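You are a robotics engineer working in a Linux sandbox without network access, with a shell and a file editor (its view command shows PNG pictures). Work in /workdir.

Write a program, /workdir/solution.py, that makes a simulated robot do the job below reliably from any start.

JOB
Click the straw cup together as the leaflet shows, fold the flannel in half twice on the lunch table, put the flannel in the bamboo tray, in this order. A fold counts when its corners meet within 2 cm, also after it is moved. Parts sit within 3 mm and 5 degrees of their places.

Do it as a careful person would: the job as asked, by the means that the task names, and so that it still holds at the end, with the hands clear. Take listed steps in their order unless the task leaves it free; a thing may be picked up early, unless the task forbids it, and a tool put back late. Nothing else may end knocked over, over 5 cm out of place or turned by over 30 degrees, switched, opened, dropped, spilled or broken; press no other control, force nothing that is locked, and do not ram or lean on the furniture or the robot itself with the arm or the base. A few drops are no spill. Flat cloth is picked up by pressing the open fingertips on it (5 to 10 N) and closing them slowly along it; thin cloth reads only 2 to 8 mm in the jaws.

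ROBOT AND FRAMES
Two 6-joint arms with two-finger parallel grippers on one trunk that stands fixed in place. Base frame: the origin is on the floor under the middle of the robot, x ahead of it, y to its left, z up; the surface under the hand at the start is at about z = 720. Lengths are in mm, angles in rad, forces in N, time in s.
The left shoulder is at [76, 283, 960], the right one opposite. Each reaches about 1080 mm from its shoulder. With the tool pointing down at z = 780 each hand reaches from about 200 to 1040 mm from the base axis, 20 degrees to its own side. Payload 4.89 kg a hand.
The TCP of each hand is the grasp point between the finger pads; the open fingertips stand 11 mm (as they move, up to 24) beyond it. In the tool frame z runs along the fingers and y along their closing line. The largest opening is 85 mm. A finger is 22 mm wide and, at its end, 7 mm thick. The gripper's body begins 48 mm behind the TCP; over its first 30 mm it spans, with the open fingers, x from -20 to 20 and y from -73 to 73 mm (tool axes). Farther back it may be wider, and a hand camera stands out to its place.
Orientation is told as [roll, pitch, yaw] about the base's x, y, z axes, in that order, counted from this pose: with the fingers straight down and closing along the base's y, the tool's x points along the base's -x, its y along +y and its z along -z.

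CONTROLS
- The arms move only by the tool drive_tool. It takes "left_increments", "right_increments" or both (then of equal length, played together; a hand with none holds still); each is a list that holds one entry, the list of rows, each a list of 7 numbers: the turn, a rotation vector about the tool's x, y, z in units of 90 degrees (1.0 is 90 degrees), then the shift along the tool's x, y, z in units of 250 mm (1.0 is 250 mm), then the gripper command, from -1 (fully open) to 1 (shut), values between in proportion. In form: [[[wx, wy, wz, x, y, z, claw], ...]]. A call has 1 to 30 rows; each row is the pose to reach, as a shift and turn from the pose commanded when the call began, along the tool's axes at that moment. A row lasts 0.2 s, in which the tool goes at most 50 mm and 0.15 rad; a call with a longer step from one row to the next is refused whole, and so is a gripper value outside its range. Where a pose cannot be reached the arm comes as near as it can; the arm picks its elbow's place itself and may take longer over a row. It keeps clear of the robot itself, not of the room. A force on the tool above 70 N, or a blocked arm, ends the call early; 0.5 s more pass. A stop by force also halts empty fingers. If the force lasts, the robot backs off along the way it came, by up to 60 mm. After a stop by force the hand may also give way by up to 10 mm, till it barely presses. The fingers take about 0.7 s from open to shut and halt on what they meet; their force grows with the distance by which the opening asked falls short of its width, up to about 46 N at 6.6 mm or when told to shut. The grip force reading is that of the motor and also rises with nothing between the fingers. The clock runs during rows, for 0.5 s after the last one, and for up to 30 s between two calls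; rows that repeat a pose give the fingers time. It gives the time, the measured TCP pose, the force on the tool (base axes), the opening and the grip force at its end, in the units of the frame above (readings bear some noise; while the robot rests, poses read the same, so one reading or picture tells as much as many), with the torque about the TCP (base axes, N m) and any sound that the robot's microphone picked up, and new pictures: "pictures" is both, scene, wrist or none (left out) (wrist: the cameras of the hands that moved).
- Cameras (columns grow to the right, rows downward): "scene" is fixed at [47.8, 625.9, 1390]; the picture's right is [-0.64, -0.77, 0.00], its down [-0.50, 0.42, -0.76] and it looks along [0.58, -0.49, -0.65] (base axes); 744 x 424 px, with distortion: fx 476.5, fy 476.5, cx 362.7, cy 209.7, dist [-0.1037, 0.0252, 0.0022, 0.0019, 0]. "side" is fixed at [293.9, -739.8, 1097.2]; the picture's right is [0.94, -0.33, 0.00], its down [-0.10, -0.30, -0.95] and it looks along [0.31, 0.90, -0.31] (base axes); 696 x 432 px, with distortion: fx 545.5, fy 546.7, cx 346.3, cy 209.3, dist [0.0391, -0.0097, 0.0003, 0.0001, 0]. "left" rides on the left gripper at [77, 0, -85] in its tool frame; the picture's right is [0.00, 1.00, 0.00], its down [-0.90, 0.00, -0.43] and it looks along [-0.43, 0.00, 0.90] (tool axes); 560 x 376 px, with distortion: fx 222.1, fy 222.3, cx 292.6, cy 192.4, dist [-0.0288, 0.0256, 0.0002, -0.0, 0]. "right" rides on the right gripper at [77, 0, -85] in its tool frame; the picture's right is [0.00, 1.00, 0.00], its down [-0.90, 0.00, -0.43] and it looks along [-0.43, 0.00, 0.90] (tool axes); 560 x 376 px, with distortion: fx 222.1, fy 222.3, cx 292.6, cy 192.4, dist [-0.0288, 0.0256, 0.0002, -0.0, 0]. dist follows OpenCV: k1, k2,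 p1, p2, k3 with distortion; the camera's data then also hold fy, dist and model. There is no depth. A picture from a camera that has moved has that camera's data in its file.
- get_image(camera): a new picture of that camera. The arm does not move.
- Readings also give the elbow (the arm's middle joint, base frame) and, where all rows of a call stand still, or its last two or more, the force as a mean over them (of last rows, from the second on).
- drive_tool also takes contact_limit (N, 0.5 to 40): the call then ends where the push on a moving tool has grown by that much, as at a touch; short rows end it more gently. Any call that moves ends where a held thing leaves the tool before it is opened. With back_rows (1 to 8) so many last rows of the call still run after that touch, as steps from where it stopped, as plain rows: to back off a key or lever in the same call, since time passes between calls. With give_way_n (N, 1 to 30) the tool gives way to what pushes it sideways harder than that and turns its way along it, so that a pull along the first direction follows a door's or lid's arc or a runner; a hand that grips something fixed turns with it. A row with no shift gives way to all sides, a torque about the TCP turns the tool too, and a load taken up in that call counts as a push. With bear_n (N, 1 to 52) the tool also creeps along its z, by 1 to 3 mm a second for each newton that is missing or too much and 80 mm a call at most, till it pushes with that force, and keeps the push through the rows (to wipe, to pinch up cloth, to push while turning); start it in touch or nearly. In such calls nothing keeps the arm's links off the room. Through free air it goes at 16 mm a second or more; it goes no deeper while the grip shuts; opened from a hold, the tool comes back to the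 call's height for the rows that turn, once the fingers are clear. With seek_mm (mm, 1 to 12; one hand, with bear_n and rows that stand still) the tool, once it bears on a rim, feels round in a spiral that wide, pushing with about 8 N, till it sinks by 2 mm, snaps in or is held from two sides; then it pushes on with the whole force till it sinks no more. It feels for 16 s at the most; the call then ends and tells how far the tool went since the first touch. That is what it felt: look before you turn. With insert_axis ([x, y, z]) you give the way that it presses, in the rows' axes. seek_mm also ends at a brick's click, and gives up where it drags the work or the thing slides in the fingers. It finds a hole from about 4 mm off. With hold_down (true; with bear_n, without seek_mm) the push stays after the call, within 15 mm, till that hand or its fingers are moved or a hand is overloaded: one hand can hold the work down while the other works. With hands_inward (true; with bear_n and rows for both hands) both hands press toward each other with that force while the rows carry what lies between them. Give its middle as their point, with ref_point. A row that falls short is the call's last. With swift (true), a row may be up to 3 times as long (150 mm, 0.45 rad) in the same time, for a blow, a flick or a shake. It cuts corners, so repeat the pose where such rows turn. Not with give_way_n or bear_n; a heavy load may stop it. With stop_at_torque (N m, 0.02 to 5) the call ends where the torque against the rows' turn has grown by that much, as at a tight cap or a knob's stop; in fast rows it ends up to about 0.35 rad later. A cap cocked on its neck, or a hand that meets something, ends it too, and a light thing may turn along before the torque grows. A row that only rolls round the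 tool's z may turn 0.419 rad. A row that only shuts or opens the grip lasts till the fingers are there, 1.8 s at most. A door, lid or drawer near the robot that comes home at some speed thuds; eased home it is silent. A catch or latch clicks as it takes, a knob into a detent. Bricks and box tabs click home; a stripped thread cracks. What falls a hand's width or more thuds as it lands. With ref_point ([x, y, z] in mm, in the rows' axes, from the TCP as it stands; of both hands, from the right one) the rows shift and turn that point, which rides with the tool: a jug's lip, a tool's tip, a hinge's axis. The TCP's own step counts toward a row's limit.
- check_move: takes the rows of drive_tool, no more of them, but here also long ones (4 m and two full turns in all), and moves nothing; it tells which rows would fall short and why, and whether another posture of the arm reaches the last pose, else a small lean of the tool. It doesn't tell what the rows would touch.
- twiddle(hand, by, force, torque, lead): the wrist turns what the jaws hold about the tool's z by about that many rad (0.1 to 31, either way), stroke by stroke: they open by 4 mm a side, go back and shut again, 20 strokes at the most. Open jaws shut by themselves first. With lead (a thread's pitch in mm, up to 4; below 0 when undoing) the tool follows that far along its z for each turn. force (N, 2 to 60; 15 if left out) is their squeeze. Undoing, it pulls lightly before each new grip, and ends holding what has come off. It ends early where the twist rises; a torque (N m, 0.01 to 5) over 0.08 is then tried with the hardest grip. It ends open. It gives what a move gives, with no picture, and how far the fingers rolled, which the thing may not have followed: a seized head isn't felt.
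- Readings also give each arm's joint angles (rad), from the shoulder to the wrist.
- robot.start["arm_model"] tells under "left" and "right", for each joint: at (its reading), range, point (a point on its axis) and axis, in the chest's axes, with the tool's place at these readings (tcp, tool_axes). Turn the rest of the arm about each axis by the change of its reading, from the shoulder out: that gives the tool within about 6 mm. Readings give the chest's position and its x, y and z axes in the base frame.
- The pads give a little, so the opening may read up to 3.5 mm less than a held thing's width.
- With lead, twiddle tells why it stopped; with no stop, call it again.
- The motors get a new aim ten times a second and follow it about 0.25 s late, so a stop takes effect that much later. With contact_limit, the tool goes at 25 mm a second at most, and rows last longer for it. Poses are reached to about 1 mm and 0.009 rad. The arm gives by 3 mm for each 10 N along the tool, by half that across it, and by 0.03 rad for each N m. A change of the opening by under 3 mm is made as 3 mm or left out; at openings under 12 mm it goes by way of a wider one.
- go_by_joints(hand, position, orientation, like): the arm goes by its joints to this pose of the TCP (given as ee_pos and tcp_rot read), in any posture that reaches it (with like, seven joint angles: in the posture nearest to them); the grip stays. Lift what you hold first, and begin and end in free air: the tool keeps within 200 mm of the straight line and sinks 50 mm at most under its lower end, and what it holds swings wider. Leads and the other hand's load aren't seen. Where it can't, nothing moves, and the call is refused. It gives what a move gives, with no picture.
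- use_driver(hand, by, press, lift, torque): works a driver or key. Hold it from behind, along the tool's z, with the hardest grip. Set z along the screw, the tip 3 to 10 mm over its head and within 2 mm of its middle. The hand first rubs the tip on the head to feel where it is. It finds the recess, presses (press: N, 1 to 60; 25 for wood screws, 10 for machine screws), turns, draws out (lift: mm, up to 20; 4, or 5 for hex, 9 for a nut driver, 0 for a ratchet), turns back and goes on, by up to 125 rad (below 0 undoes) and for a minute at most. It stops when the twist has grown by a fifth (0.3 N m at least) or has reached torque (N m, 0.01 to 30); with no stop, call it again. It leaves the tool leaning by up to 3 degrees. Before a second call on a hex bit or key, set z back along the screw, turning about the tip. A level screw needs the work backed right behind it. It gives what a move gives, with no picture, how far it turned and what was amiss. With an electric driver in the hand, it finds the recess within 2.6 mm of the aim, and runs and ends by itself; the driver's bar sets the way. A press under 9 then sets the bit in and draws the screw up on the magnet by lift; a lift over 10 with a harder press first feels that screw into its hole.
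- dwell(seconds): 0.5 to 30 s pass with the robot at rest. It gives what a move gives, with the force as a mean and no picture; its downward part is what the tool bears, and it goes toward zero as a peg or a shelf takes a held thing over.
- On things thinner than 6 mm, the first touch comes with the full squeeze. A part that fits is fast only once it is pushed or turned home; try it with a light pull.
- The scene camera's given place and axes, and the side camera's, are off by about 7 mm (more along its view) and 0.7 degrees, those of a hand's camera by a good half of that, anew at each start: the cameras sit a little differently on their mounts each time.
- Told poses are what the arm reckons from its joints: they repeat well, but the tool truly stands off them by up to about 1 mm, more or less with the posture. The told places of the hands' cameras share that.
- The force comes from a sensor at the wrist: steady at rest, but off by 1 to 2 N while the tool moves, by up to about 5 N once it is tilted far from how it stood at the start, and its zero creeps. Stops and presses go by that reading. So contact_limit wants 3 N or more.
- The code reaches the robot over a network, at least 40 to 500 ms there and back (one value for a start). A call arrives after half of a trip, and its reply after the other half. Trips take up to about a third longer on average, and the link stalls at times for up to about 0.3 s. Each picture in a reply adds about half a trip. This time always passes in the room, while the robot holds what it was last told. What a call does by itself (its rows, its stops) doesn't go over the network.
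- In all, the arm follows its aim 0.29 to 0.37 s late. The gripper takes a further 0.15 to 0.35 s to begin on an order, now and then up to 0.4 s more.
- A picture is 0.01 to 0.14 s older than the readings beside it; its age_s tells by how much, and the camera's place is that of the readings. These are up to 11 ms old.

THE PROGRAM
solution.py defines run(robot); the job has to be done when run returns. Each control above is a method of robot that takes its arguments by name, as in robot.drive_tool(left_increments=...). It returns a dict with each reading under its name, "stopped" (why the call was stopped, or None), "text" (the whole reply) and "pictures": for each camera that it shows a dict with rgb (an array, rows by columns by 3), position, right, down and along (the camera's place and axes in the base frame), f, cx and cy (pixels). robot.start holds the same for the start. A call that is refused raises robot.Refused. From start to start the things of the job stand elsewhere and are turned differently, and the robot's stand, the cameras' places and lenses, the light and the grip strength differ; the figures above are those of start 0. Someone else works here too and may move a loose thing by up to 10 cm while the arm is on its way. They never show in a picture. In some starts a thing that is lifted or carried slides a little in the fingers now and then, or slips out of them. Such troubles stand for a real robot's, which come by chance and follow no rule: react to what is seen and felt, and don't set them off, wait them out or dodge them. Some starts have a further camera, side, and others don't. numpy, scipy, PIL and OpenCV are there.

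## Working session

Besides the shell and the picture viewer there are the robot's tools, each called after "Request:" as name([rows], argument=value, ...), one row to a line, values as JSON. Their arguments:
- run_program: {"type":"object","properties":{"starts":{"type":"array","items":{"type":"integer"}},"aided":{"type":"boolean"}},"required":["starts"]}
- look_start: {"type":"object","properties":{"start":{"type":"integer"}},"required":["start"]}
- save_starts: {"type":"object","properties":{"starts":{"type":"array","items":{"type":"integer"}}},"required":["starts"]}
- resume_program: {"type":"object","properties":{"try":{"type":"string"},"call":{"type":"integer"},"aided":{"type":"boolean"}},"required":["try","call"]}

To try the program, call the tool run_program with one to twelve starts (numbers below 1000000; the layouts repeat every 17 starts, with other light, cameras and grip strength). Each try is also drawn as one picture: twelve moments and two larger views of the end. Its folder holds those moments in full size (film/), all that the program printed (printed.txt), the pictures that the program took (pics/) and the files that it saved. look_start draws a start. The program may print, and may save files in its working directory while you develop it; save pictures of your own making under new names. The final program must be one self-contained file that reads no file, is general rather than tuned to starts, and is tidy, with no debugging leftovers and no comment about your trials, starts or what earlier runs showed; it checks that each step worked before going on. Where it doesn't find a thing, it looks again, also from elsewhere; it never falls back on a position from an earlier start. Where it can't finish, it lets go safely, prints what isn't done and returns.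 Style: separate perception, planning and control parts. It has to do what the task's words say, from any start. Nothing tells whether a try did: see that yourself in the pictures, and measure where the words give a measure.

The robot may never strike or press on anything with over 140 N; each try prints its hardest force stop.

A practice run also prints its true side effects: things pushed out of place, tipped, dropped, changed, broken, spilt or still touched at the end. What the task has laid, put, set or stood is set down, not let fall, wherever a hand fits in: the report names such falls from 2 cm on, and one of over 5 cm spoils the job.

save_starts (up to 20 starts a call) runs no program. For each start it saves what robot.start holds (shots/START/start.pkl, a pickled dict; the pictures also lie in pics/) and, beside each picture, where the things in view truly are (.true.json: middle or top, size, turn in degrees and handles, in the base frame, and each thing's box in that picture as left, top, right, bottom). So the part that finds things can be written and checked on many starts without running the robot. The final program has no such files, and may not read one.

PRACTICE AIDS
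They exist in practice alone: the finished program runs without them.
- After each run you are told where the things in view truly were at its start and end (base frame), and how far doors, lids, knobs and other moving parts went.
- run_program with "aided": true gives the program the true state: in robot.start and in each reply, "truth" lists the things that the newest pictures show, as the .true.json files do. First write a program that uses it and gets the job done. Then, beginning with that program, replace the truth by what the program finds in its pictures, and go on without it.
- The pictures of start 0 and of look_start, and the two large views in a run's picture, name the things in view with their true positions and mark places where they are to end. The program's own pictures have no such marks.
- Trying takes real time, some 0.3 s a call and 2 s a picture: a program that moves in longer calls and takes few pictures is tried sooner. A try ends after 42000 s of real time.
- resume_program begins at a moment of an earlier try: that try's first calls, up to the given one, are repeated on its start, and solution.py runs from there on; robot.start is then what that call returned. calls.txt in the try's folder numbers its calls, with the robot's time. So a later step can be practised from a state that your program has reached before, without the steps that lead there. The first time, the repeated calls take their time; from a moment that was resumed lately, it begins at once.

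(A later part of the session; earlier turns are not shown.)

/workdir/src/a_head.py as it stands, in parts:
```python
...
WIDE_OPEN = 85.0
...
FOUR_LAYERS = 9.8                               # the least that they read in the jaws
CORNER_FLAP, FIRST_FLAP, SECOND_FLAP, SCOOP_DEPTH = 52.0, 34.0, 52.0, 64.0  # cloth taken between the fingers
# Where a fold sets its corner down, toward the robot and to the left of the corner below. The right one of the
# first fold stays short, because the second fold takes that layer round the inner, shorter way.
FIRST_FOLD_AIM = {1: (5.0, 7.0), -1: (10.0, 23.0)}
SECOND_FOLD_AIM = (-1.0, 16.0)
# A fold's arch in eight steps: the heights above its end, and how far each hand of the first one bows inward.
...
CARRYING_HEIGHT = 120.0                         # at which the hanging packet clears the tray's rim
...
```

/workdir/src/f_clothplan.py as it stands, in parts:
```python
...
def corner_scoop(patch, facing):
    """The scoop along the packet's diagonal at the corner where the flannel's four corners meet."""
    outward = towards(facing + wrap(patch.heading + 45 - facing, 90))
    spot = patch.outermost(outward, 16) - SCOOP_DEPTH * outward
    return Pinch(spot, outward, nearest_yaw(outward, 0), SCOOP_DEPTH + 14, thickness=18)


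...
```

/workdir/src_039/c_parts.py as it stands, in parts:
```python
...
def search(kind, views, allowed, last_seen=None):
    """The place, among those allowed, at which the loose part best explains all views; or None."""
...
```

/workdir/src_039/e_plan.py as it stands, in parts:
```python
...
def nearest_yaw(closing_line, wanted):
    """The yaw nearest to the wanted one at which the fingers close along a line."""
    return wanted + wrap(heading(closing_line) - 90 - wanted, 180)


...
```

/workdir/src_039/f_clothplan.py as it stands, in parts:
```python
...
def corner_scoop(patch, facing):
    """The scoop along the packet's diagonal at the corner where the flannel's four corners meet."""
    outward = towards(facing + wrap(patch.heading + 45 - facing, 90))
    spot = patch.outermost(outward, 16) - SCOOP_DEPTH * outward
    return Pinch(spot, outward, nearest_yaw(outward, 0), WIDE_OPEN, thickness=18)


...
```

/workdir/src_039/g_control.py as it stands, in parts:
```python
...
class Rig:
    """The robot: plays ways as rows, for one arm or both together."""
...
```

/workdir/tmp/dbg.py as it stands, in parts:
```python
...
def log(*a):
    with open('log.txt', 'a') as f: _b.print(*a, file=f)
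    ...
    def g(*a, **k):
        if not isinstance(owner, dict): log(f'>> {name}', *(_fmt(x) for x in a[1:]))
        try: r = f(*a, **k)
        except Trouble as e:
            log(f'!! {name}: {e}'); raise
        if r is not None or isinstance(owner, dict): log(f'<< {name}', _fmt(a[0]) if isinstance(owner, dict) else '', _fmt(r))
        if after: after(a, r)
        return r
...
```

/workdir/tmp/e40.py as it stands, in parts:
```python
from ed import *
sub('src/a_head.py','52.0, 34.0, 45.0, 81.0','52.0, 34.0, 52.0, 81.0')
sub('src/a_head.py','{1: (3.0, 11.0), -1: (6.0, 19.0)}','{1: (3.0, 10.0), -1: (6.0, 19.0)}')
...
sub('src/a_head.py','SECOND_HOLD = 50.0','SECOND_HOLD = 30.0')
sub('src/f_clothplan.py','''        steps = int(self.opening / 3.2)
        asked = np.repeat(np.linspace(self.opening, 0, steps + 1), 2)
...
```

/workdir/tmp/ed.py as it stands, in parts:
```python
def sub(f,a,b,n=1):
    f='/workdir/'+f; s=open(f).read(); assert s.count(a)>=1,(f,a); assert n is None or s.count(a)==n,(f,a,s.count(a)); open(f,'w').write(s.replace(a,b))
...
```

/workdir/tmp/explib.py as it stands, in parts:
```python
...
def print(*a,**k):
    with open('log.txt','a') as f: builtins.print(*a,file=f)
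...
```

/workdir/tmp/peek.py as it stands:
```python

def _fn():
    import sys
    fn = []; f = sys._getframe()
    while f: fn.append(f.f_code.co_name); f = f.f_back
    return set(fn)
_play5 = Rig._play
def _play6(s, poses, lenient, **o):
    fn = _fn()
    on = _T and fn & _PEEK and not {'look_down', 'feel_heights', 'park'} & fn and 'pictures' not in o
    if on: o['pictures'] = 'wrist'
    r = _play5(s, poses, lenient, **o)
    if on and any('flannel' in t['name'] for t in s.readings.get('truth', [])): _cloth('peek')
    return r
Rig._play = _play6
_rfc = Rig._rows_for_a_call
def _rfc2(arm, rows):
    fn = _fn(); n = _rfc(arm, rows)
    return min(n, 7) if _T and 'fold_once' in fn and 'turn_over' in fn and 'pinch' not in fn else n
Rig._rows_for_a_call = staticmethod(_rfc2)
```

```bash
cd /workdir; cat > tmp/pk4.py <<'E'
import sys,glob,re,numpy as np
# carry: corners [bottom,2nd,3rd,top] relative to the hand: along outward, sideways (to the far left), z
for d in sorted(glob.glob(f'/workdir/runs/{sys.argv[1]}_start*')):
    if len(sys.argv)>2 and d.split('start')[1] not in sys.argv[2:]: continue
    L=open(d+'/log.txt').read().split('\n'); stage=None; print(d[-3:],[l for l in L if l.startswith('VAR')][0])
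    for l in L:
        m=re.match(r'>> (lay_out|fold_once|fold_again|put_in_tray)',l)
        if m: stage=m[1]
        if re.match(r'   [\d.]+ l n',l) and (stage!='put_in_tray' or '85.' not in l.split(' g')[1][:4]): P=np.array(eval(re.search(r'> (\[.*?\])',l)[1])); g=re.search(r' g([\d.]+/[\d.]+)',l)[1]; yaw=float(re.search(r' y(-?\d+)',l)[1]); ln=re.search(r' l(\d+) ',l)[1]
        if l.startswith('   CLOTH'):
            C=np.array(eval(re.search(r'\[\[.*?\]\]',l)[0]))
            if stage=='lay_out': c0=C.mean(0); idx=[int(np.argmax((C-c0)@d)) for d in ([-1,1,0],[1,1,0],[1,-1,0],[-1,-1,0])]
            elif stage=='put_in_tray':
                C=C[idx]; a=np.radians(yaw+90); R=np.array([[np.cos(a),np.sin(a),0],[np.sin(a),-np.cos(a),0],[0,0,1]]).T
                f=lambda v:' '.join(f'{x:4.0f}' for x in v)
                c=np.r_[eval(re.search(r' c (\[.*?\])',l)[1]),0]
                print(f"  {l.split()[1]} g{g:10} z{P[2]:4.0f} y{yaw:4.0f} l{ln:2} B {f((C[0]-P*[1,1,0])@R)} | "+' | '.join(f((k-C[0])@R) for k in C[1:]),'| c',f(((c-P)@R)[:2]))
E
python3 tmp/pk4.py 042 366 368 370 372 375 377 365 371 373
```

```text
365 VAR 8 B
  peek g78.1/0.0   z  56 y  50 l7  B   22   -1    3 |   -2   -6    6 |   -1   -3   11 |    1    0   29 | c  -72    4
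  peek g32.3/2.0   z  29 y  50 l19 B    5   -2    4 |    3   -5    7 |    6   -2   13 |    1   -3   62 | c  -55    3
  peek g11.7/29.0  z  30 y  50 l30 B   -7   -2    8 |    5   -5    9 |    8   -1   14 |   28   -0   53 | c  -49    3
  peek g11.2/28.9  z  43 y  50 l30 B   -8   -2   21 |    5   -6    9 |    9   -2   13 |   30   -0   52 | c  -49    4
  peek g9.9/43.7   z  62 y  50 l10 B    8   -2   41 |   -2   -5   10 |   -4    0   18 |   -9   -2   57 | c  -27    5
  peek g9.7/43.7   z  59 y -58 l10 B    7   -0   37 |   -2   -5   11 |   -4   -0   20 |  -10   -9   57 | c  -31   10
  peek g70.4/0.1   z 105 y -58 l10 B   45  -15    8 |   -2    1    6 |   -9   11   12 |   -7    6   23 | c  -52    9
  seen g70.4/0.1   z 105 y -58 l10 B   45  -15    8 |   -2    1    6 |   -9   11   12 |   -7    6   23 | c  -52    9
366 VAR 9 C
  peek g62.4/0.1   z  63 y  50 l8  B   17    8    3 |    0   -6    6 |   -3  -13   13 |   -5   -9   29 | c  -79    3
  peek g16.4/5.5   z  29 y  50 l30 B   -7    5    6 |    8   -6   13 |   12  -15   29 |   12  -12   42 | c  -66    2
  peek g8.8/38.6   z  32 y  50 l30 B   -9    6   10 |    8   -6   14 |   14  -16   28 |   17  -12   39 | c  -62    2
  peek g8.4/35.8   z  44 y  50 l30 B   -9    6   22 |    8   -6   14 |   14  -16   28 |   17  -12   39 | c  -61    1
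  peek g7.6/33.1   z  63 y  50 l10 B    8    6   39 |   -4   -7   18 |   -8  -17   34 |  -12  -13   41 | c  -37    3
  peek g7.6/32.9   z  61 y  42 l10 B    8    6   37 |   -5   -7   18 |   -9  -16   34 |  -13  -13   41 | c  -40   -9
  peek g70.0/0.1   z 107 y  43 l10 B   11    4    8 |   22    1    5 |   16   -6   11 |   17   -1   18 | c  -65  -10
  seen g84.8/0.1   z 206 y   0 l8  B   70 -120    8 |   17  -14    5 |    8  -15   11 |   12  -12   18 | c    5  -78
368 VAR 11 C
  peek g62.4/0.1   z  61 y  49 l8  B   13    2    3 |   -3   -8    5 |    2   -3   11 |   -1   -1   30 | c  -83    4
  peek g16.8/4.5   z  29 y  49 l30 B   -6    1    5 |    5   -7    8 |   12   -5   26 |   14   -0   44 | c  -68    4
  peek g8.8/38.5   z  32 y  49 l30 B   -9    1   10 |    4   -8    7 |   15   -5   28 |   18   -0   40 | c  -64    3
  peek g8.4/36.2   z  44 y  49 l30 B  -10    1   23 |    5   -8    7 |   15   -5   28 |   19   -1   40 | c  -63    4
  peek g7.6/32.3   z  64 y  49 l10 B    8   -0   40 |   -3   -7   11 |   -8   -3   34 |  -13    1   43 | c  -38    3
  peek g7.6/32.1   z  60 y -67 l10 B    9    2   35 |   -5   -6   12 |   -9   -2   35 |  -13   -7   44 | c  -44    7
  peek g70.8/0.1   z 107 y -67 l10 B   19  -13    8 |   11    8    5 |   12    8   12 |    7    3   21 | c  -68    6
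  seen g70.8/0.1   z 107 y -67 l10 B   19  -13    8 |   11    8    5 |   12    8   12 |    7    3   21 | c  -68    6
370 VAR 13 C
  peek g62.0/0.1   z  62 y  52 l8  B    5   -3    3 |    1   -6    5 |    8   -5   11 |    5    2   30 | c  -85    2
  peek g16.5/3.6   z  28 y  52 l30 B   -7   -4    5 |    5   -5    8 |   13   -3   25 |   15    3   41 | c  -70    2
  peek g8.2/40.8   z  31 y  52 l31 B   -9   -4    9 |    4   -6    8 |   14   -3   26 |   19    3   38 | c  -66    2
  peek g7.6/40.5   z  43 y  52 l30 B  -10   -4   21 |    5   -5    8 |   15   -2   26 |   20    2   38 | c  -66    2
  peek g6.9/40.1   z  63 y  52 l9  B    8   -4   39 |   -3   -5   11 |   -7   -2   31 |  -12    3   41 | c  -41    3
  peek g70.3/0.1   z  88 y  52 l10 B   21   -2    3 |    0   -6    5 |   10   -4   11 |    8    1   21 | c  -67    4
  seen g70.3/0.1   z  88 y  52 l10 B   21   -2    3 |    0   -6    5 |   10   -4   11 |    8    1   21 | c  -67    4
  peek g62.4/0.1   z  62 y  53 l9  B    3   -3    3 |    0   -6    5 |   10   -4   11 |    8    1   21 | c  -86    1
  peek g16.5/3.6   z  28 y  53 l30 B   -7   -4    4 |    5   -5    8 |   12   -3   27 |   12   -0   39 | c  -72    1
  peek g7.9/41.4   z  30 y  53 l31 B  -10   -4    8 |    4   -4    8 |   14   -2   26 |   16    0   36 | c  -68    1
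  peek g7.6/40.8   z  42 y  53 l30 B  -10   -4   20 |    4   -4    9 |   14   -2   26 |   16    0   37 | c  -67    0
  peek g6.9/40.7   z  62 y  53 l10 B    9   -3   37 |   -4   -6   12 |   -8   -3   32 |  -12   -1   39 | c  -45    0
  peek g70.0/0.0   z  88 y  53 l10 B   21   -4    3 |    2   -3    6 |   10   -1   11 |    5    1   21 | c  -67    1
  seen g70.0/0.0   z  88 y  53 l10 B   21   -4    3 |    2   -3    6 |   10   -1   11 |    5    1   21 | c  -67    1
  peek g62.0/0.0   z  62 y  52 l9  B    5   -7    3 |    2   -3    6 |   10   -2   11 |    5    1   21 | c  -84   -1
  peek g16.8/3.2   z  28 y  52 l30 B   -7   -6    5 |    6   -4   11 |   12   -1   29 |    9    0   39 | c  -71   -1
  peek g7.9/40.6   z  30 y  52 l31 B  -10   -7    9 |    7   -3   11 |   15   -2   26 |   16    0   34 | c  -67   -1
  peek g7.6/40.7   z  43 y  52 l30 B   -9   -6   22 |    6   -4   11 |   15   -2   27 |   16    0   35 | c  -66   -1
  peek g6.9/40.7   z  63 y  52 l9  B    8   -7   38 |   -4   -3   16 |   -8   -2   34 |  -11    0   37 | c  -43   -1
  peek g6.9/40.8   z  59 y -52 l10 B    9   -6   34 |   -5   -2   16 |  -10   -0   34 |  -13   -5   38 | c  -49    5
  peek g70.3/0.1   z 106 y -53 l10 B   14  -18    8 |   11    9    6 |   15   15   11 |    3    5   21 | c  -74    6
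  seen g70.3/0.1   z 106 y -53 l10 B   14  -18    8 |   11    9    6 |   15   15   11 |    3    5   21 | c  -74    6
371 VAR 14 B
  peek g78.5/0.0   z  57 y  48 l7  B   25    6    3 |   -5   -7    6 |   -4  -18   11 |   -2   -2   29 | c  -72    7
  peek g33.2/1.6   z  30 y  48 l21 B    7    4    7 |    2   -4    6 |    4  -16   12 |   -1   -6   59 | c  -54    6
  peek g10.8/34.9  z  31 y  48 l30 B   -6    4   12 |    2   -3    4 |    6  -15   11 |   28   -5   46 | c  -49    7
  peek g10.5/35.2  z  43 y  48 l30 B   -5    4   25 |    2   -5    4 |    6  -16   11 |   27   -6   46 | c  -48    6
  peek g10.0/34.6  z  63 y  48 l9  B    7    4   46 |   -1   -4    5 |   -3  -12   14 |   -8   -5   51 | c  -27    7
  peek g10.0/34.6  z  59 y -60 l10 B    7    6   42 |   -2   -3    5 |   -4  -14   14 |  -10  -11   51 | c  -30   13
  peek g70.0/0.2   z 106 y -60 l10 B   48   -2    8 |   -7   -3    6 |  -19  -15   11 |  -12   -7   23 | c  -52   12
  seen g84.8/0.0   z 205 y  -0 l8  B   60   29    8 |   -1   -7    6 |    4  -24   11 |   -0  -14   23 | c   -2  -51
372 VAR 15 C
  peek g62.1/0.2   z  62 y  45 l8  B    5   -7    3 |   -1   -4    5 |    9    1   10 |    0    3   32 | c  -85   -1
  peek g16.0/4.4   z  28 y  45 l30 B   -7   -8    4 |    6   -1    9 |   12    4   22 |   14    6   37 | c  -72   -2
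  peek g7.7/38.6   z  30 y  45 l30 B  -10   -8    8 |    5   -1   10 |   14    4   26 |   17    6   37 | c  -69   -2
  peek g7.7/38.5   z  43 y  45 l30 B   -9   -8   21 |    4   -1    9 |   13    4   25 |   16    5   36 | c  -68   -1
  peek g6.8/38.9   z  63 y  45 l10 B   46  -11    4 |  -42    2   47 |  -45    7   65 |  -49    9   73 | c  -45   -1
  peek g70.0/0.0   z  88 y  45 l10 B   20  -12    3 |    1    1    6 |    8    2   11 |    6    8   22 | c  -70   -1
  seen g70.0/0.0   z  88 y  45 l10 B   20  -12    3 |    1    1    6 |    8    2   11 |    6    8   22 | c  -70   -1
  peek g62.1/0.0   z  61 y  46 l8  B    5  -11    3 |    1    1    6 |    8    2   11 |    6    9   22 | c  -85   -2
  peek g16.0/2.6   z  28 y  46 l31 B   -7  -11    4 |    7    3   12 |    9    4   26 |   10    7   39 | c  -71   -2
  peek g8.0/39.0   z  30 y  46 l30 B  -10  -11    8 |    6    4   12 |   13    4   23 |   17    9   35 | c  -67   -2
  peek g7.7/38.5   z  44 y  46 l30 B   -9  -11   22 |    6    3   11 |   13    4   23 |   16    8   34 | c  -67   -1
  peek g6.8/38.3   z  63 y  46 l9  B   47  -12    3 |  -43    4   51 |  -46    6   64 |  -50    9   72 | c  -46   -1
  peek g70.0/0.1   z  89 y  46 l10 B   12  -12    3 |    1    4    5 |    6    5   11 |    4    9   21 | c  -78   -2
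  seen g70.0/0.1   z  89 y  46 l10 B   12  -12    3 |    1    4    5 |    6    5   11 |    4    9   21 | c  -78   -2
  peek g62.1/0.1   z  62 y  45 l9  B    6  -13    3 |    1    4    5 |    6    5   11 |    4    8   21 | c  -84   -0
  peek g16.8/2.8   z  28 y  45 l30 B   -7  -12    4 |    6    4   12 |    8    6   27 |    9    8   40 | c  -70   -1
  peek g8.3/35.2   z  30 y  45 l30 B  -10  -13    8 |    6    5   12 |   13    6   24 |   16    8   36 | c  -65   -1
  peek g8.0/33.8   z  43 y  45 l30 B   -9  -12   21 |    6    4   11 |   13    6   24 |   15    8   35 | c  -65   -1
  peek g7.1/31.2   z  63 y  45 l10 B   10  -12   38 |   -6    4   16 |   -8    6   28 |  -13    8   37 | c  -44    0
  peek g7.1/31.6   z  58 y  22 l10 B   31   -7    8 |  -27   -0   41 |  -30    1   54 |  -34    1   63 | c  -45  -16
  peek g70.7/0.1   z 105 y  23 l10 B   -9   -1    8 |   21    4    3 |   23    9    8 |   19   10   18 | c  -81  -17
  seen g70.7/0.1   z 105 y  23 l10 B   -9   -1    8 |   21    4    3 |   23    9    8 |   19   10   18 | c  -81  -17
373 VAR 16 B
  peek g78.1/0.1   z  58 y  48 l7  B   13    1    3 |    5   -5    6 |   12   -4   13 |    1   -9   30 | c  -78   -0
  peek g31.2/1.8   z  29 y  48 l19 B    6    1    3 |    2   -5   10 |    5   -2   18 |   11   -6   34 | c  -60   -0
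  peek g10.1/30.4  z  31 y  48 l30 B   -9    1    8 |    5   -5    9 |   10   -1   17 |   19   -6   30 | c  -56   -1
  peek g10.1/29.6  z  43 y  48 l30 B   -9    2   20 |    5   -5    9 |    9   -2   17 |   18   -7   31 | c  -55   -1
  peek g8.7/25.9   z  62 y  48 l10 B   11    0   37 |   -6   -4   13 |   -8    0   23 |  -10   -6   39 | c  -35    0
  peek g70.5/0.0   z  88 y  48 l10 B   28   -3    3 |    6   -3    7 |   11   -0   13 |    3   -7   20 | c  -59   -0
  seen g70.5/0.0   z  88 y  48 l10 B   28   -3    3 |    6   -3    7 |   11   -0   13 |    3   -7   20 | c  -59   -0
  peek g78.5/0.1   z  56 y  49 l7  B   12   -0    3 |    6   -2    7 |   11    0   13 |    3   -7   20 | c  -74    1
  peek g30.4/1.4   z  29 y  49 l19 B    5   -1    4 |    3   -3    7 |    4    0   11 |   12   -3   43 | c  -57   -0
  peek g10.1/35.4  z  30 y  49 l30 B   -9   -1    8 |    5   -2    8 |    7    0   12 |   25   -7   42 | c  -52   -0
  peek g9.7/33.9   z  43 y  49 l30 B   -8   -1   21 |    5   -2    7 |    7    0   12 |   25   -8   42 | c  -52   -0
  peek g9.1/32.3   z  62 y  49 l10 B    8   -0   39 |   -2   -2   11 |   -4    0   16 |   -9   -8   48 | c  -31   -2
  peek g70.9/0.1   z  88 y  49 l10 B   36   -3    3 |    6    1    7 |   10    4   12 |    0   -6   21 | c  -52   -2
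  seen g70.9/0.1   z  88 y  49 l10 B   36   -3    3 |    6    1    7 |   10    4   12 |    0   -6   21 | c  -52   -2
  peek g78.5/0.0   z  57 y  49 l7  B   13   -5    3 |    6    1    7 |   10    4   12 |    0   -6   21 | c  -74   -4
  peek g30.4/1.3   z  29 y  49 l19 B    5   -6    3 |    3    2    7 |    3    4   12 |   11    1   45 | c  -57   -4
  peek g10.8/26.9  z  30 y  49 l31 B   -8   -6    6 |    4    2    7 |    6    4   11 |   26   -1   44 | c  -52   -4
  peek g10.4/26.6  z  43 y  49 l31 B   -8   -6   19 |    4    2    7 |    7    3   11 |   26   -2   44 | c  -52   -4
  peek g9.7/24.4   z  62 y  49 l9  B   10   -6   37 |   -4    2   11 |   -5    3   15 |  -11   -1   51 | c  -33   -3
  peek g9.7/22.8   z  60 y -13 l10 B  -65 -163    9 |   71  159   36 |   70  161   41 |   64  153   76 | c  -49  -21
  peek g70.9/0.1   z 106 y -12 l10 B  -90 -164    9 |  127  161   -1 |  130  160    4 |  115  141   11 | c  -73  -23
  seen g70.9/0.1   z 106 y -12 l10 B  -90 -164    9 |  127  161   -1 |  130  160    4 |  115  141   11 | c  -73  -23
375 VAR 1 C
  peek g61.9/0.0   z  62 y  49 l8  B    4   -1    3 |    4   -2    6 |    9   -2   13 |    1    0   31 | c  -85    1
  peek g16.1/3.8   z  28 y  49 l30 B   -7   -2    4 |    6   -2   10 |   13   -1   28 |   11    2   41 | c  -70    0
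  peek g8.0/37.1   z  30 y  49 l30 B   -9   -2    8 |    5   -2   10 |   14   -0   26 |   16    2   37 | c  -67    1
  peek g8.0/36.3   z  43 y  49 l30 B  -10   -2   21 |    5   -2   10 |   14   -0   26 |   16    2   37 | c  -67    1
  peek g7.3/33.5   z  62 y  49 l10 B    9   -1   37 |   -5   -2   14 |   -8   -1   33 |  -13    2   40 | c  -46   -1
  peek g7.3/32.6   z  59 y -43 l10 B   10    1   34 |   -6   -2   14 |   -9   -1   34 |  -13   -4   40 | c  -51   -2
  peek g70.3/0.0   z 106 y -42 l10 B   16  -11    8 |    7   10    6 |    9   11   13 |    3    6   25 | c  -77   -3
  seen g70.3/0.0   z 106 y -42 l10 B   16  -11    8 |    7   10    6 |    9   11   13 |    3    6   25 | c  -77   -3
377 VAR 3 C
  peek g62.4/0.1   z  61 y  47 l8  B   13   -1    3 |    3    0    6 |    2   -1   16 |   -3   -4   28 | c  -83    1
  peek g15.7/5.3   z  29 y  47 l31 B   -7    0    6 |    4    0    6 |   12   -3   31 |   11   -5   39 | c  -69    2
  peek g8.8/39.0   z  31 y  47 l30 B   -8   -0   10 |    3    0    5 |   15   -3   28 |   15   -4   35 | c  -65    2
  peek g8.3/38.6   z  43 y  47 l30 B   -9   -0   22 |    4    0    6 |   16   -4   29 |   16   -5   36 | c  -65    2
  peek g7.7/38.9   z  63 y  47 l10 B    8   -0   39 |   -3   -0    9 |   -8   -3   33 |  -12   -4   38 | c  -41    2
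  peek g7.7/38.5   z  60 y -20 l10 B    8    0   35 |   -3    1   10 |   -9   -3   33 |  -13   -8   38 | c  -47   -2
  peek g70.4/0.0   z 106 y -20 l10 B   16  -13    8 |   15   15    1 |   14   15   10 |    5    6   21 | c  -72   -3
  seen g70.4/0.0   z 106 y -20 l10 B   16  -13    8 |   15   15    1 |   14   15   10 |    5    6   21 | c  -72   -3
```

```bash
cd /workdir; for d in src_018 src_021 src_023 src_025 src_028 src_030 src_033; do echo == $d; grep -h -n "CARRYING_HEIGHT\|SCOOP_DEPTH\|lift = \|CARRYING_LEAN =\|CARRYING_LEAN,.*=" $d/*.py | head -8; done; ls keep tmp | tr '\n' ' '
```

```text
== src_018
358:        lift = STAND_TOP + 5 if kind is STRAW else 15
== src_021
37:CARRYING_LEAN, PIN = -10.0, .7
146:    lift = HOLDER.grip_at + finger_reach(HOLDER.grip_width)
179:            arm.look(scoop.leaning(at(scoop.spot, top + 25), CARRYING_LEAN, 16), step=10)
== src_023
38:CARRYING_LEAN, PIN = -10.0, .7
146:    lift = HOLDER.grip_at + finger_reach(HOLDER.grip_width)
175:            arm.look(scoop.leaning(at(scoop.spot, top + 25), CARRYING_LEAN, 16), step=10)
== src_025
35:INSET, SLANT, FLAP1, SIDE2, SCOOP_LEAN, SCOOP_DEPTH = 0, 45, 52, False, 15, 81
39:CARRYING_LEAN, PIN = -10.0, .7
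146:    lift = HOLDER.grip_at + finger_reach(HOLDER.grip_width)
135:    spot = tip + (reach.max() - tip @ outward - SCOOP_DEPTH) * outward
158:    return drag, out, end + SCOOP_DEPTH * towards(arrival)
168:            arm.look(scoop.leaning(at(scoop.spot, top + 25), CARRYING_LEAN, 16), step=10)
== src_028
33:CORNER_FLAP, FIRST_FLAP, SECOND_FLAP, SCOOP_DEPTH = 52.0, 40.0, 53.0, 81.0    # cloth that is taken between the fingers
39:CARRYING_LEAN, PIN = -10.0, .7
146:    lift = HOLDER.grip_at + finger_reach(HOLDER.grip_width)
142:    spot = tip + (reach.max() - tip @ outward - SCOOP_DEPTH) * outward
164:    return drag, turned.letting_go(at(end, z + 9)), end + SCOOP_DEPTH * towards(arrival)
189:            arm.go(scoop.leaning(at(scoop.spot, level + 25), CARRYING_LEAN, 16), step=10)
== src_030
38:CORNER_FLAP, FIRST_FLAP, SECOND_FLAP, SCOOP_DEPTH = 52.0, 40.0, 53.0, 81.0  # cloth taken between the fingers
43:PINNING_LEAN, CARRYING_LEAN = -12.0, -10.0
45:CARRYING_HEIGHT = 120.0                         # at which the hanging packet clears the tray's rim
146:    lift = HOLDER.grip_at + finger_reach(HOLDER.grip_width)
117:        lift = np.r_[6, 2, np.zeros(len(asked) - 2)]
147:    spot = tip + (reach.max() - tip @ outward - SCOOP_DEPTH) * outward
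166:        lift = min(CARRYING_HEIGHT, 25 + 1.5 * distance(place, start), 9 + distance(place, end))
193:        arm.go(scoop.leaning(at(scoop.spot, level + 25), CARRYING_LEAN, 16), step=10)
== src_033
39:CORNER_FLAP, FIRST_FLAP, SECOND_FLAP, SCOOP_DEPTH = 52.0, 40.0, 53.0, 81.0  # cloth taken between the fingers
48:PINNING_LEAN, CARRYING_LEAN = -12.0, -10.0
51:CARRYING_HEIGHT = 120.0                         # at which the hanging packet clears the tray's rim
146:    lift = HOLDER.grip_at + finger_reach(HOLDER.grip_width)
116:        lift = np.r_[6, 2, np.zeros(len(asked) - 2)]
152:    spot = tip + (reach.max() - tip @ outward - SCOOP_DEPTH) * outward
172:        lift = min(CARRYING_HEIGHT, 25 + 1.5 * distance(place, start), 9 + distance(place, end))
203:            arm.go(scoop.leaning(at(scoop.spot, level + 25), CARRYING_LEAN, 16), step=10, hold=1)
keep: 039_start323 039_start324 039_start325 039_start326 039_start328 039_start329 039_start334 039_start335 039_start336 039_start337 039_start338 039_start339  tmp: a.png a.txt an11.py b.png b.txt build.py camlib.py cases.py ce.py ce2.py ce3.py col.py cuponly.py dbg.py dec.py drop.py e1.py e10.py e11.py e12.py e13.py e14.py e15.py e16.py e17.py e18.py e19.py e2.py e20.py e21.py e22.py e23.py e24.py e25.py e26.py e27.py e28.py e29.py e3.py e4.py e40.py e5.py e6.py e7.py e8.py e9.py ed.py ev.py exp10.py exp11.py exp12.py exp13.py exp14.py exp14_full.py exp7.py exp8.py exp9.py explib.py f1pics.py f2pics.py fs2.py fs3.py fs4.py fs5.py fs6.py fsum.sh full.py g1.py geo.py hem.py lib.py logtool.py m.png mock.py mont.py nocup.py o.png o1.txt o2.txt packs.py peek.py pinchview.py pk.py pk1.py pk2.py pk3.py pk4.py plib.py quick.py reach.py reg.py reg2.py room.py src_before_e6 st.py strips.py sum.sh sv.py t1.py t10.py t11.py t12.py t13.py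 t14.py t15.py t16.py t2.py t20.py t21.py t22.py t23.py t24.py t3.py t4.py t5.py t6.py t7.py t8.py t9.py tamp.py tp.py un.py undo.py var.py 
```

```bash
cd /workdir; sed -n 130,160p src_025/f_clothplan.py; grep -n -i "tray" tmp/exp1[0-4].py tmp/explib.py | head -20; grep -n -A22 "def drag_to\|def carry" src_018/*.py | cut -d- -f3- | head -70
```

```text
    """The scoop along the packet's diagonal at the corner where the flannel's four corners meet."""
    facing = heading(open_corner - patch.centre)
    outward = towards(facing + wrap(patch.heading + 45 - facing, 90))
    reach = patch.border @ outward
    tip = patch.border[reach > reach.max() - 16].mean(0)
    spot = tip + (reach.max() - tip @ outward - SCOOP_DEPTH) * outward
    return Pinch(spot, outward, nearest_yaw(outward, 0), WIDE_OPEN, thickness=18, lean=SCOOP_LEAN)


def lies_in(patch, tray):
    return np.abs((patch.border - tray.centre) @ turn(Z, tray.heading))[:, :2].max() < TRAY_SIDE / 2 + 15


def drag_to_tray(scoop, z, packet_centre, tray):
    """The way that draws the packet, corner first, along a diagonal into the tray; the way out; the corner's place."""
    start, facing = at(scoop.spot, 0), heading(scoop.outward)
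    course = heading(tray.centre - packet_centre)
    arrival = course + wrap(tray.heading + 45 - course, 90)
    end = at(tray.centre, 0) + turn(Z, arrival - facing) @ (start - packet_centre)
    lead = distance(start, end) / 2.5
    knots = np.array([start, start + lead * towards((course + facing) / 2), end - lead * towards(arrival), end])
    drag = []
    for t in np.linspace(0, 1, 11)[1:]:
        place = np.array([(1 - t) ** 3, 3 * (1 - t) ** 2 * t, 3 * (1 - t) * t ** 2, t ** 3]) @ knots
        turned = scoop.turned(wrap(arrival - facing) * min(1, 1.25 * t))
        drag.append(turned.leaning(at(place, z + (35 if t < .85 else 25)), CARRYING_LEAN, 16))
    drag.append(turned.leaning(at(end, z + 9), CARRYING_LEAN, 16))
    out = turned.opening_up(at(end, z + 9), CARRYING_LEAN, 12, 70) + [turned.leaning(at(end, z + 60), CARRYING_LEAN, 70)]
    return drag, out, end + SCOOP_DEPTH * towards(arrival)


tmp/exp10.py:61:    r=L.path(ways+[([*p1,760],)],step=25,pictures='both',tag='tray'); tp(r,'flannel')
tmp/exp10.py:63:    rel(r,f'TRAY  ',d,np.array([d[1],-d[0]])); print('   at',((np.array(truth(r,'flannel')['centre'][:2])-tc)@np.array([d,[d[1],-d[0]]]).T).round(),np.array(truth(r,'bamboo')['centre'][:2])-tc)
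tmp/exp11.py:56:    r=L.path(ways,step=22,pictures='both',tag='tray'); tp(r,'flannel'); rel(r,'HELDT',d,np.array([d[1],-d[0]]),1)
tmp/exp11.py:59:    rel(r,f'TRAY din {din} phi {phi}',d,np.array([d[1],-d[0]]),1); print('   at',((np.array(truth(r,'flannel')['centre'][:2])-tc)@np.array([d,[d[1],-d[0]]]).T).round(),np.array(truth(r,'bamboo')['centre'][:2])-tc)
tmp/exp12.py:43:    r=L.path(ways,step=22,pictures='wrist',tag='tray'); tp(r,'flannel'); rel(r,'HELDT',d,np.array([d[1],-d[0]]),1)
tmp/exp12.py:48:    rel(r,f'TRAY din {din} phi {phi} back {back} goff {goff}',d,np.array([d[1],-d[0]]),1); print('   at',((np.array(truth(r,'flannel')['centre'][:2])-tc)@np.array([d,[d[1],-d[0]]]).T).round(),np.array(truth(r,'bamboo')['centre'][:2])-tc)
tmp/exp13.py:42:def edge_scoop(r,L,e,din,phi,goff,diag=False,op=84,tray=True):
tmp/exp13.py:54:    if tray:
tmp/exp13.py:71:    stack(r,f'{"TRAY " if tray else "TABLE"} din {din} phi {phi} goff {goff} diag {diag}',d)
tmp/exp13.py:72:    if tray: print('   at',((np.array(truth(r,'flannel')['centre'][:2])-tc)@np.array([d,[-d[1],d[0]]]).T).round(),np.array(truth(r,'bamboo')['centre'][:2])-tc)
tmp/exp14.py:69:    stack(r,f'TRAY back {back} H {H}',d)
src_018/f_clothplan.py:114:def drag_to_tray(scoop, axes, z, packet_centre, tray):
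    """The way that draws the packet, corner first, along a diagonal into the tray; and the way out of it."""
    start, facing = at(scoop.spot, 0), heading(-scoop.side)
    course = heading(tray.centre - packet_centre)
    arrival = course + wrap(tray.heading + 45 - course, 90)
    end = at(tray.centre, 0) + turn(Z, arrival - facing) @ (start - packet_centre)
    lead = distance(start, end) / 2.5
    knots = np.array([start, start + lead * towards((course + facing) / 2), end - lead * towards(arrival), end])
    drag = []
    for t in np.linspace(0, 1, 11)[1:]:
        place = np.array([(1 - t) ** 3, 3 * (1 - t) ** 2 * t, 3 * (1 - t) * t ** 2, t ** 3]) @ knots
        spin = turn(Z, wrap(arrival - facing) * min(1, 1.25 * t))
        drag.append(fingertips_at(at(place, z + (35 if t < .85 else 25)), spin @ axes, 16, spin @ scoop.side))
    drag.append(fingertips_at(at(end, z + 9), spin @ axes, 16, spin @ scoop.side))
    out = [fingertips_at(at(end, z + 9 + rise), spin @ axes, gap, spin @ scoop.side)._replace(opening=order)
           for order, gap, rise in zip((14, 28, 42, 56, 70, 70, 70, 70), (16, 16, 28, 42, 56, 70, 70, 70),
                                       (0, .05, .1, .15, .2, .25, .3, 50))]
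    return drag, out, end + 74 * towards(arrival)
```

```bash
cd /workdir/tmp; python3 - <<'E'
from ed import *
sub('src/f_clothplan.py','nearest_yaw(outward, 0), SCOOP_DEPTH + 14, thickness=18)','nearest_yaw(outward, 0), WIDE_OPEN, thickness=18)')
sub('src/a_head.py','52.0, 34.0, 52.0, 64.0','52.0, 34.0, 52.0, 77.0')
sub('src/a_head.py','{1: (5.0, 7.0), -1: (10.0, 23.0)}','{1: (4.0, 9.0), -1: (7.0, 21.0)}')
sub('src/a_head.py','SECOND_FOLD_AIM = (-1.0, 16.0)','SECOND_FOLD_AIM = (0.0, 15.0)')
E
cd ..; cat >> tmp/peek.py <<'E'
def _rfc3(arm, rows):
    fn = _fn(); n = _rfc2(arm, rows)
    return min(n, 7) if _T and 'carry_to_tray' in fn and not {'pinch', 'look_down', 'park'} & fn and len(rows) > 10 else n
Rig._rows_for_a_call = staticmethod(_rfc3)
E
cat > tmp/var.py <<'E'

_CAP = 800
_PEEK = {'carry_to_tray'}
def _variant(k):
    v = 'LM'[k % 2]
    globals().update(dict(L=dict(CARRYING_HEIGHT=42), M=dict(CARRYING_HEIGHT=75))[v], FOUR_LAYERS=8.5)
    log('VAR', k, v)
E
python3 tmp/build.py dbg nocup var peek
```

```text
2161 lines
```

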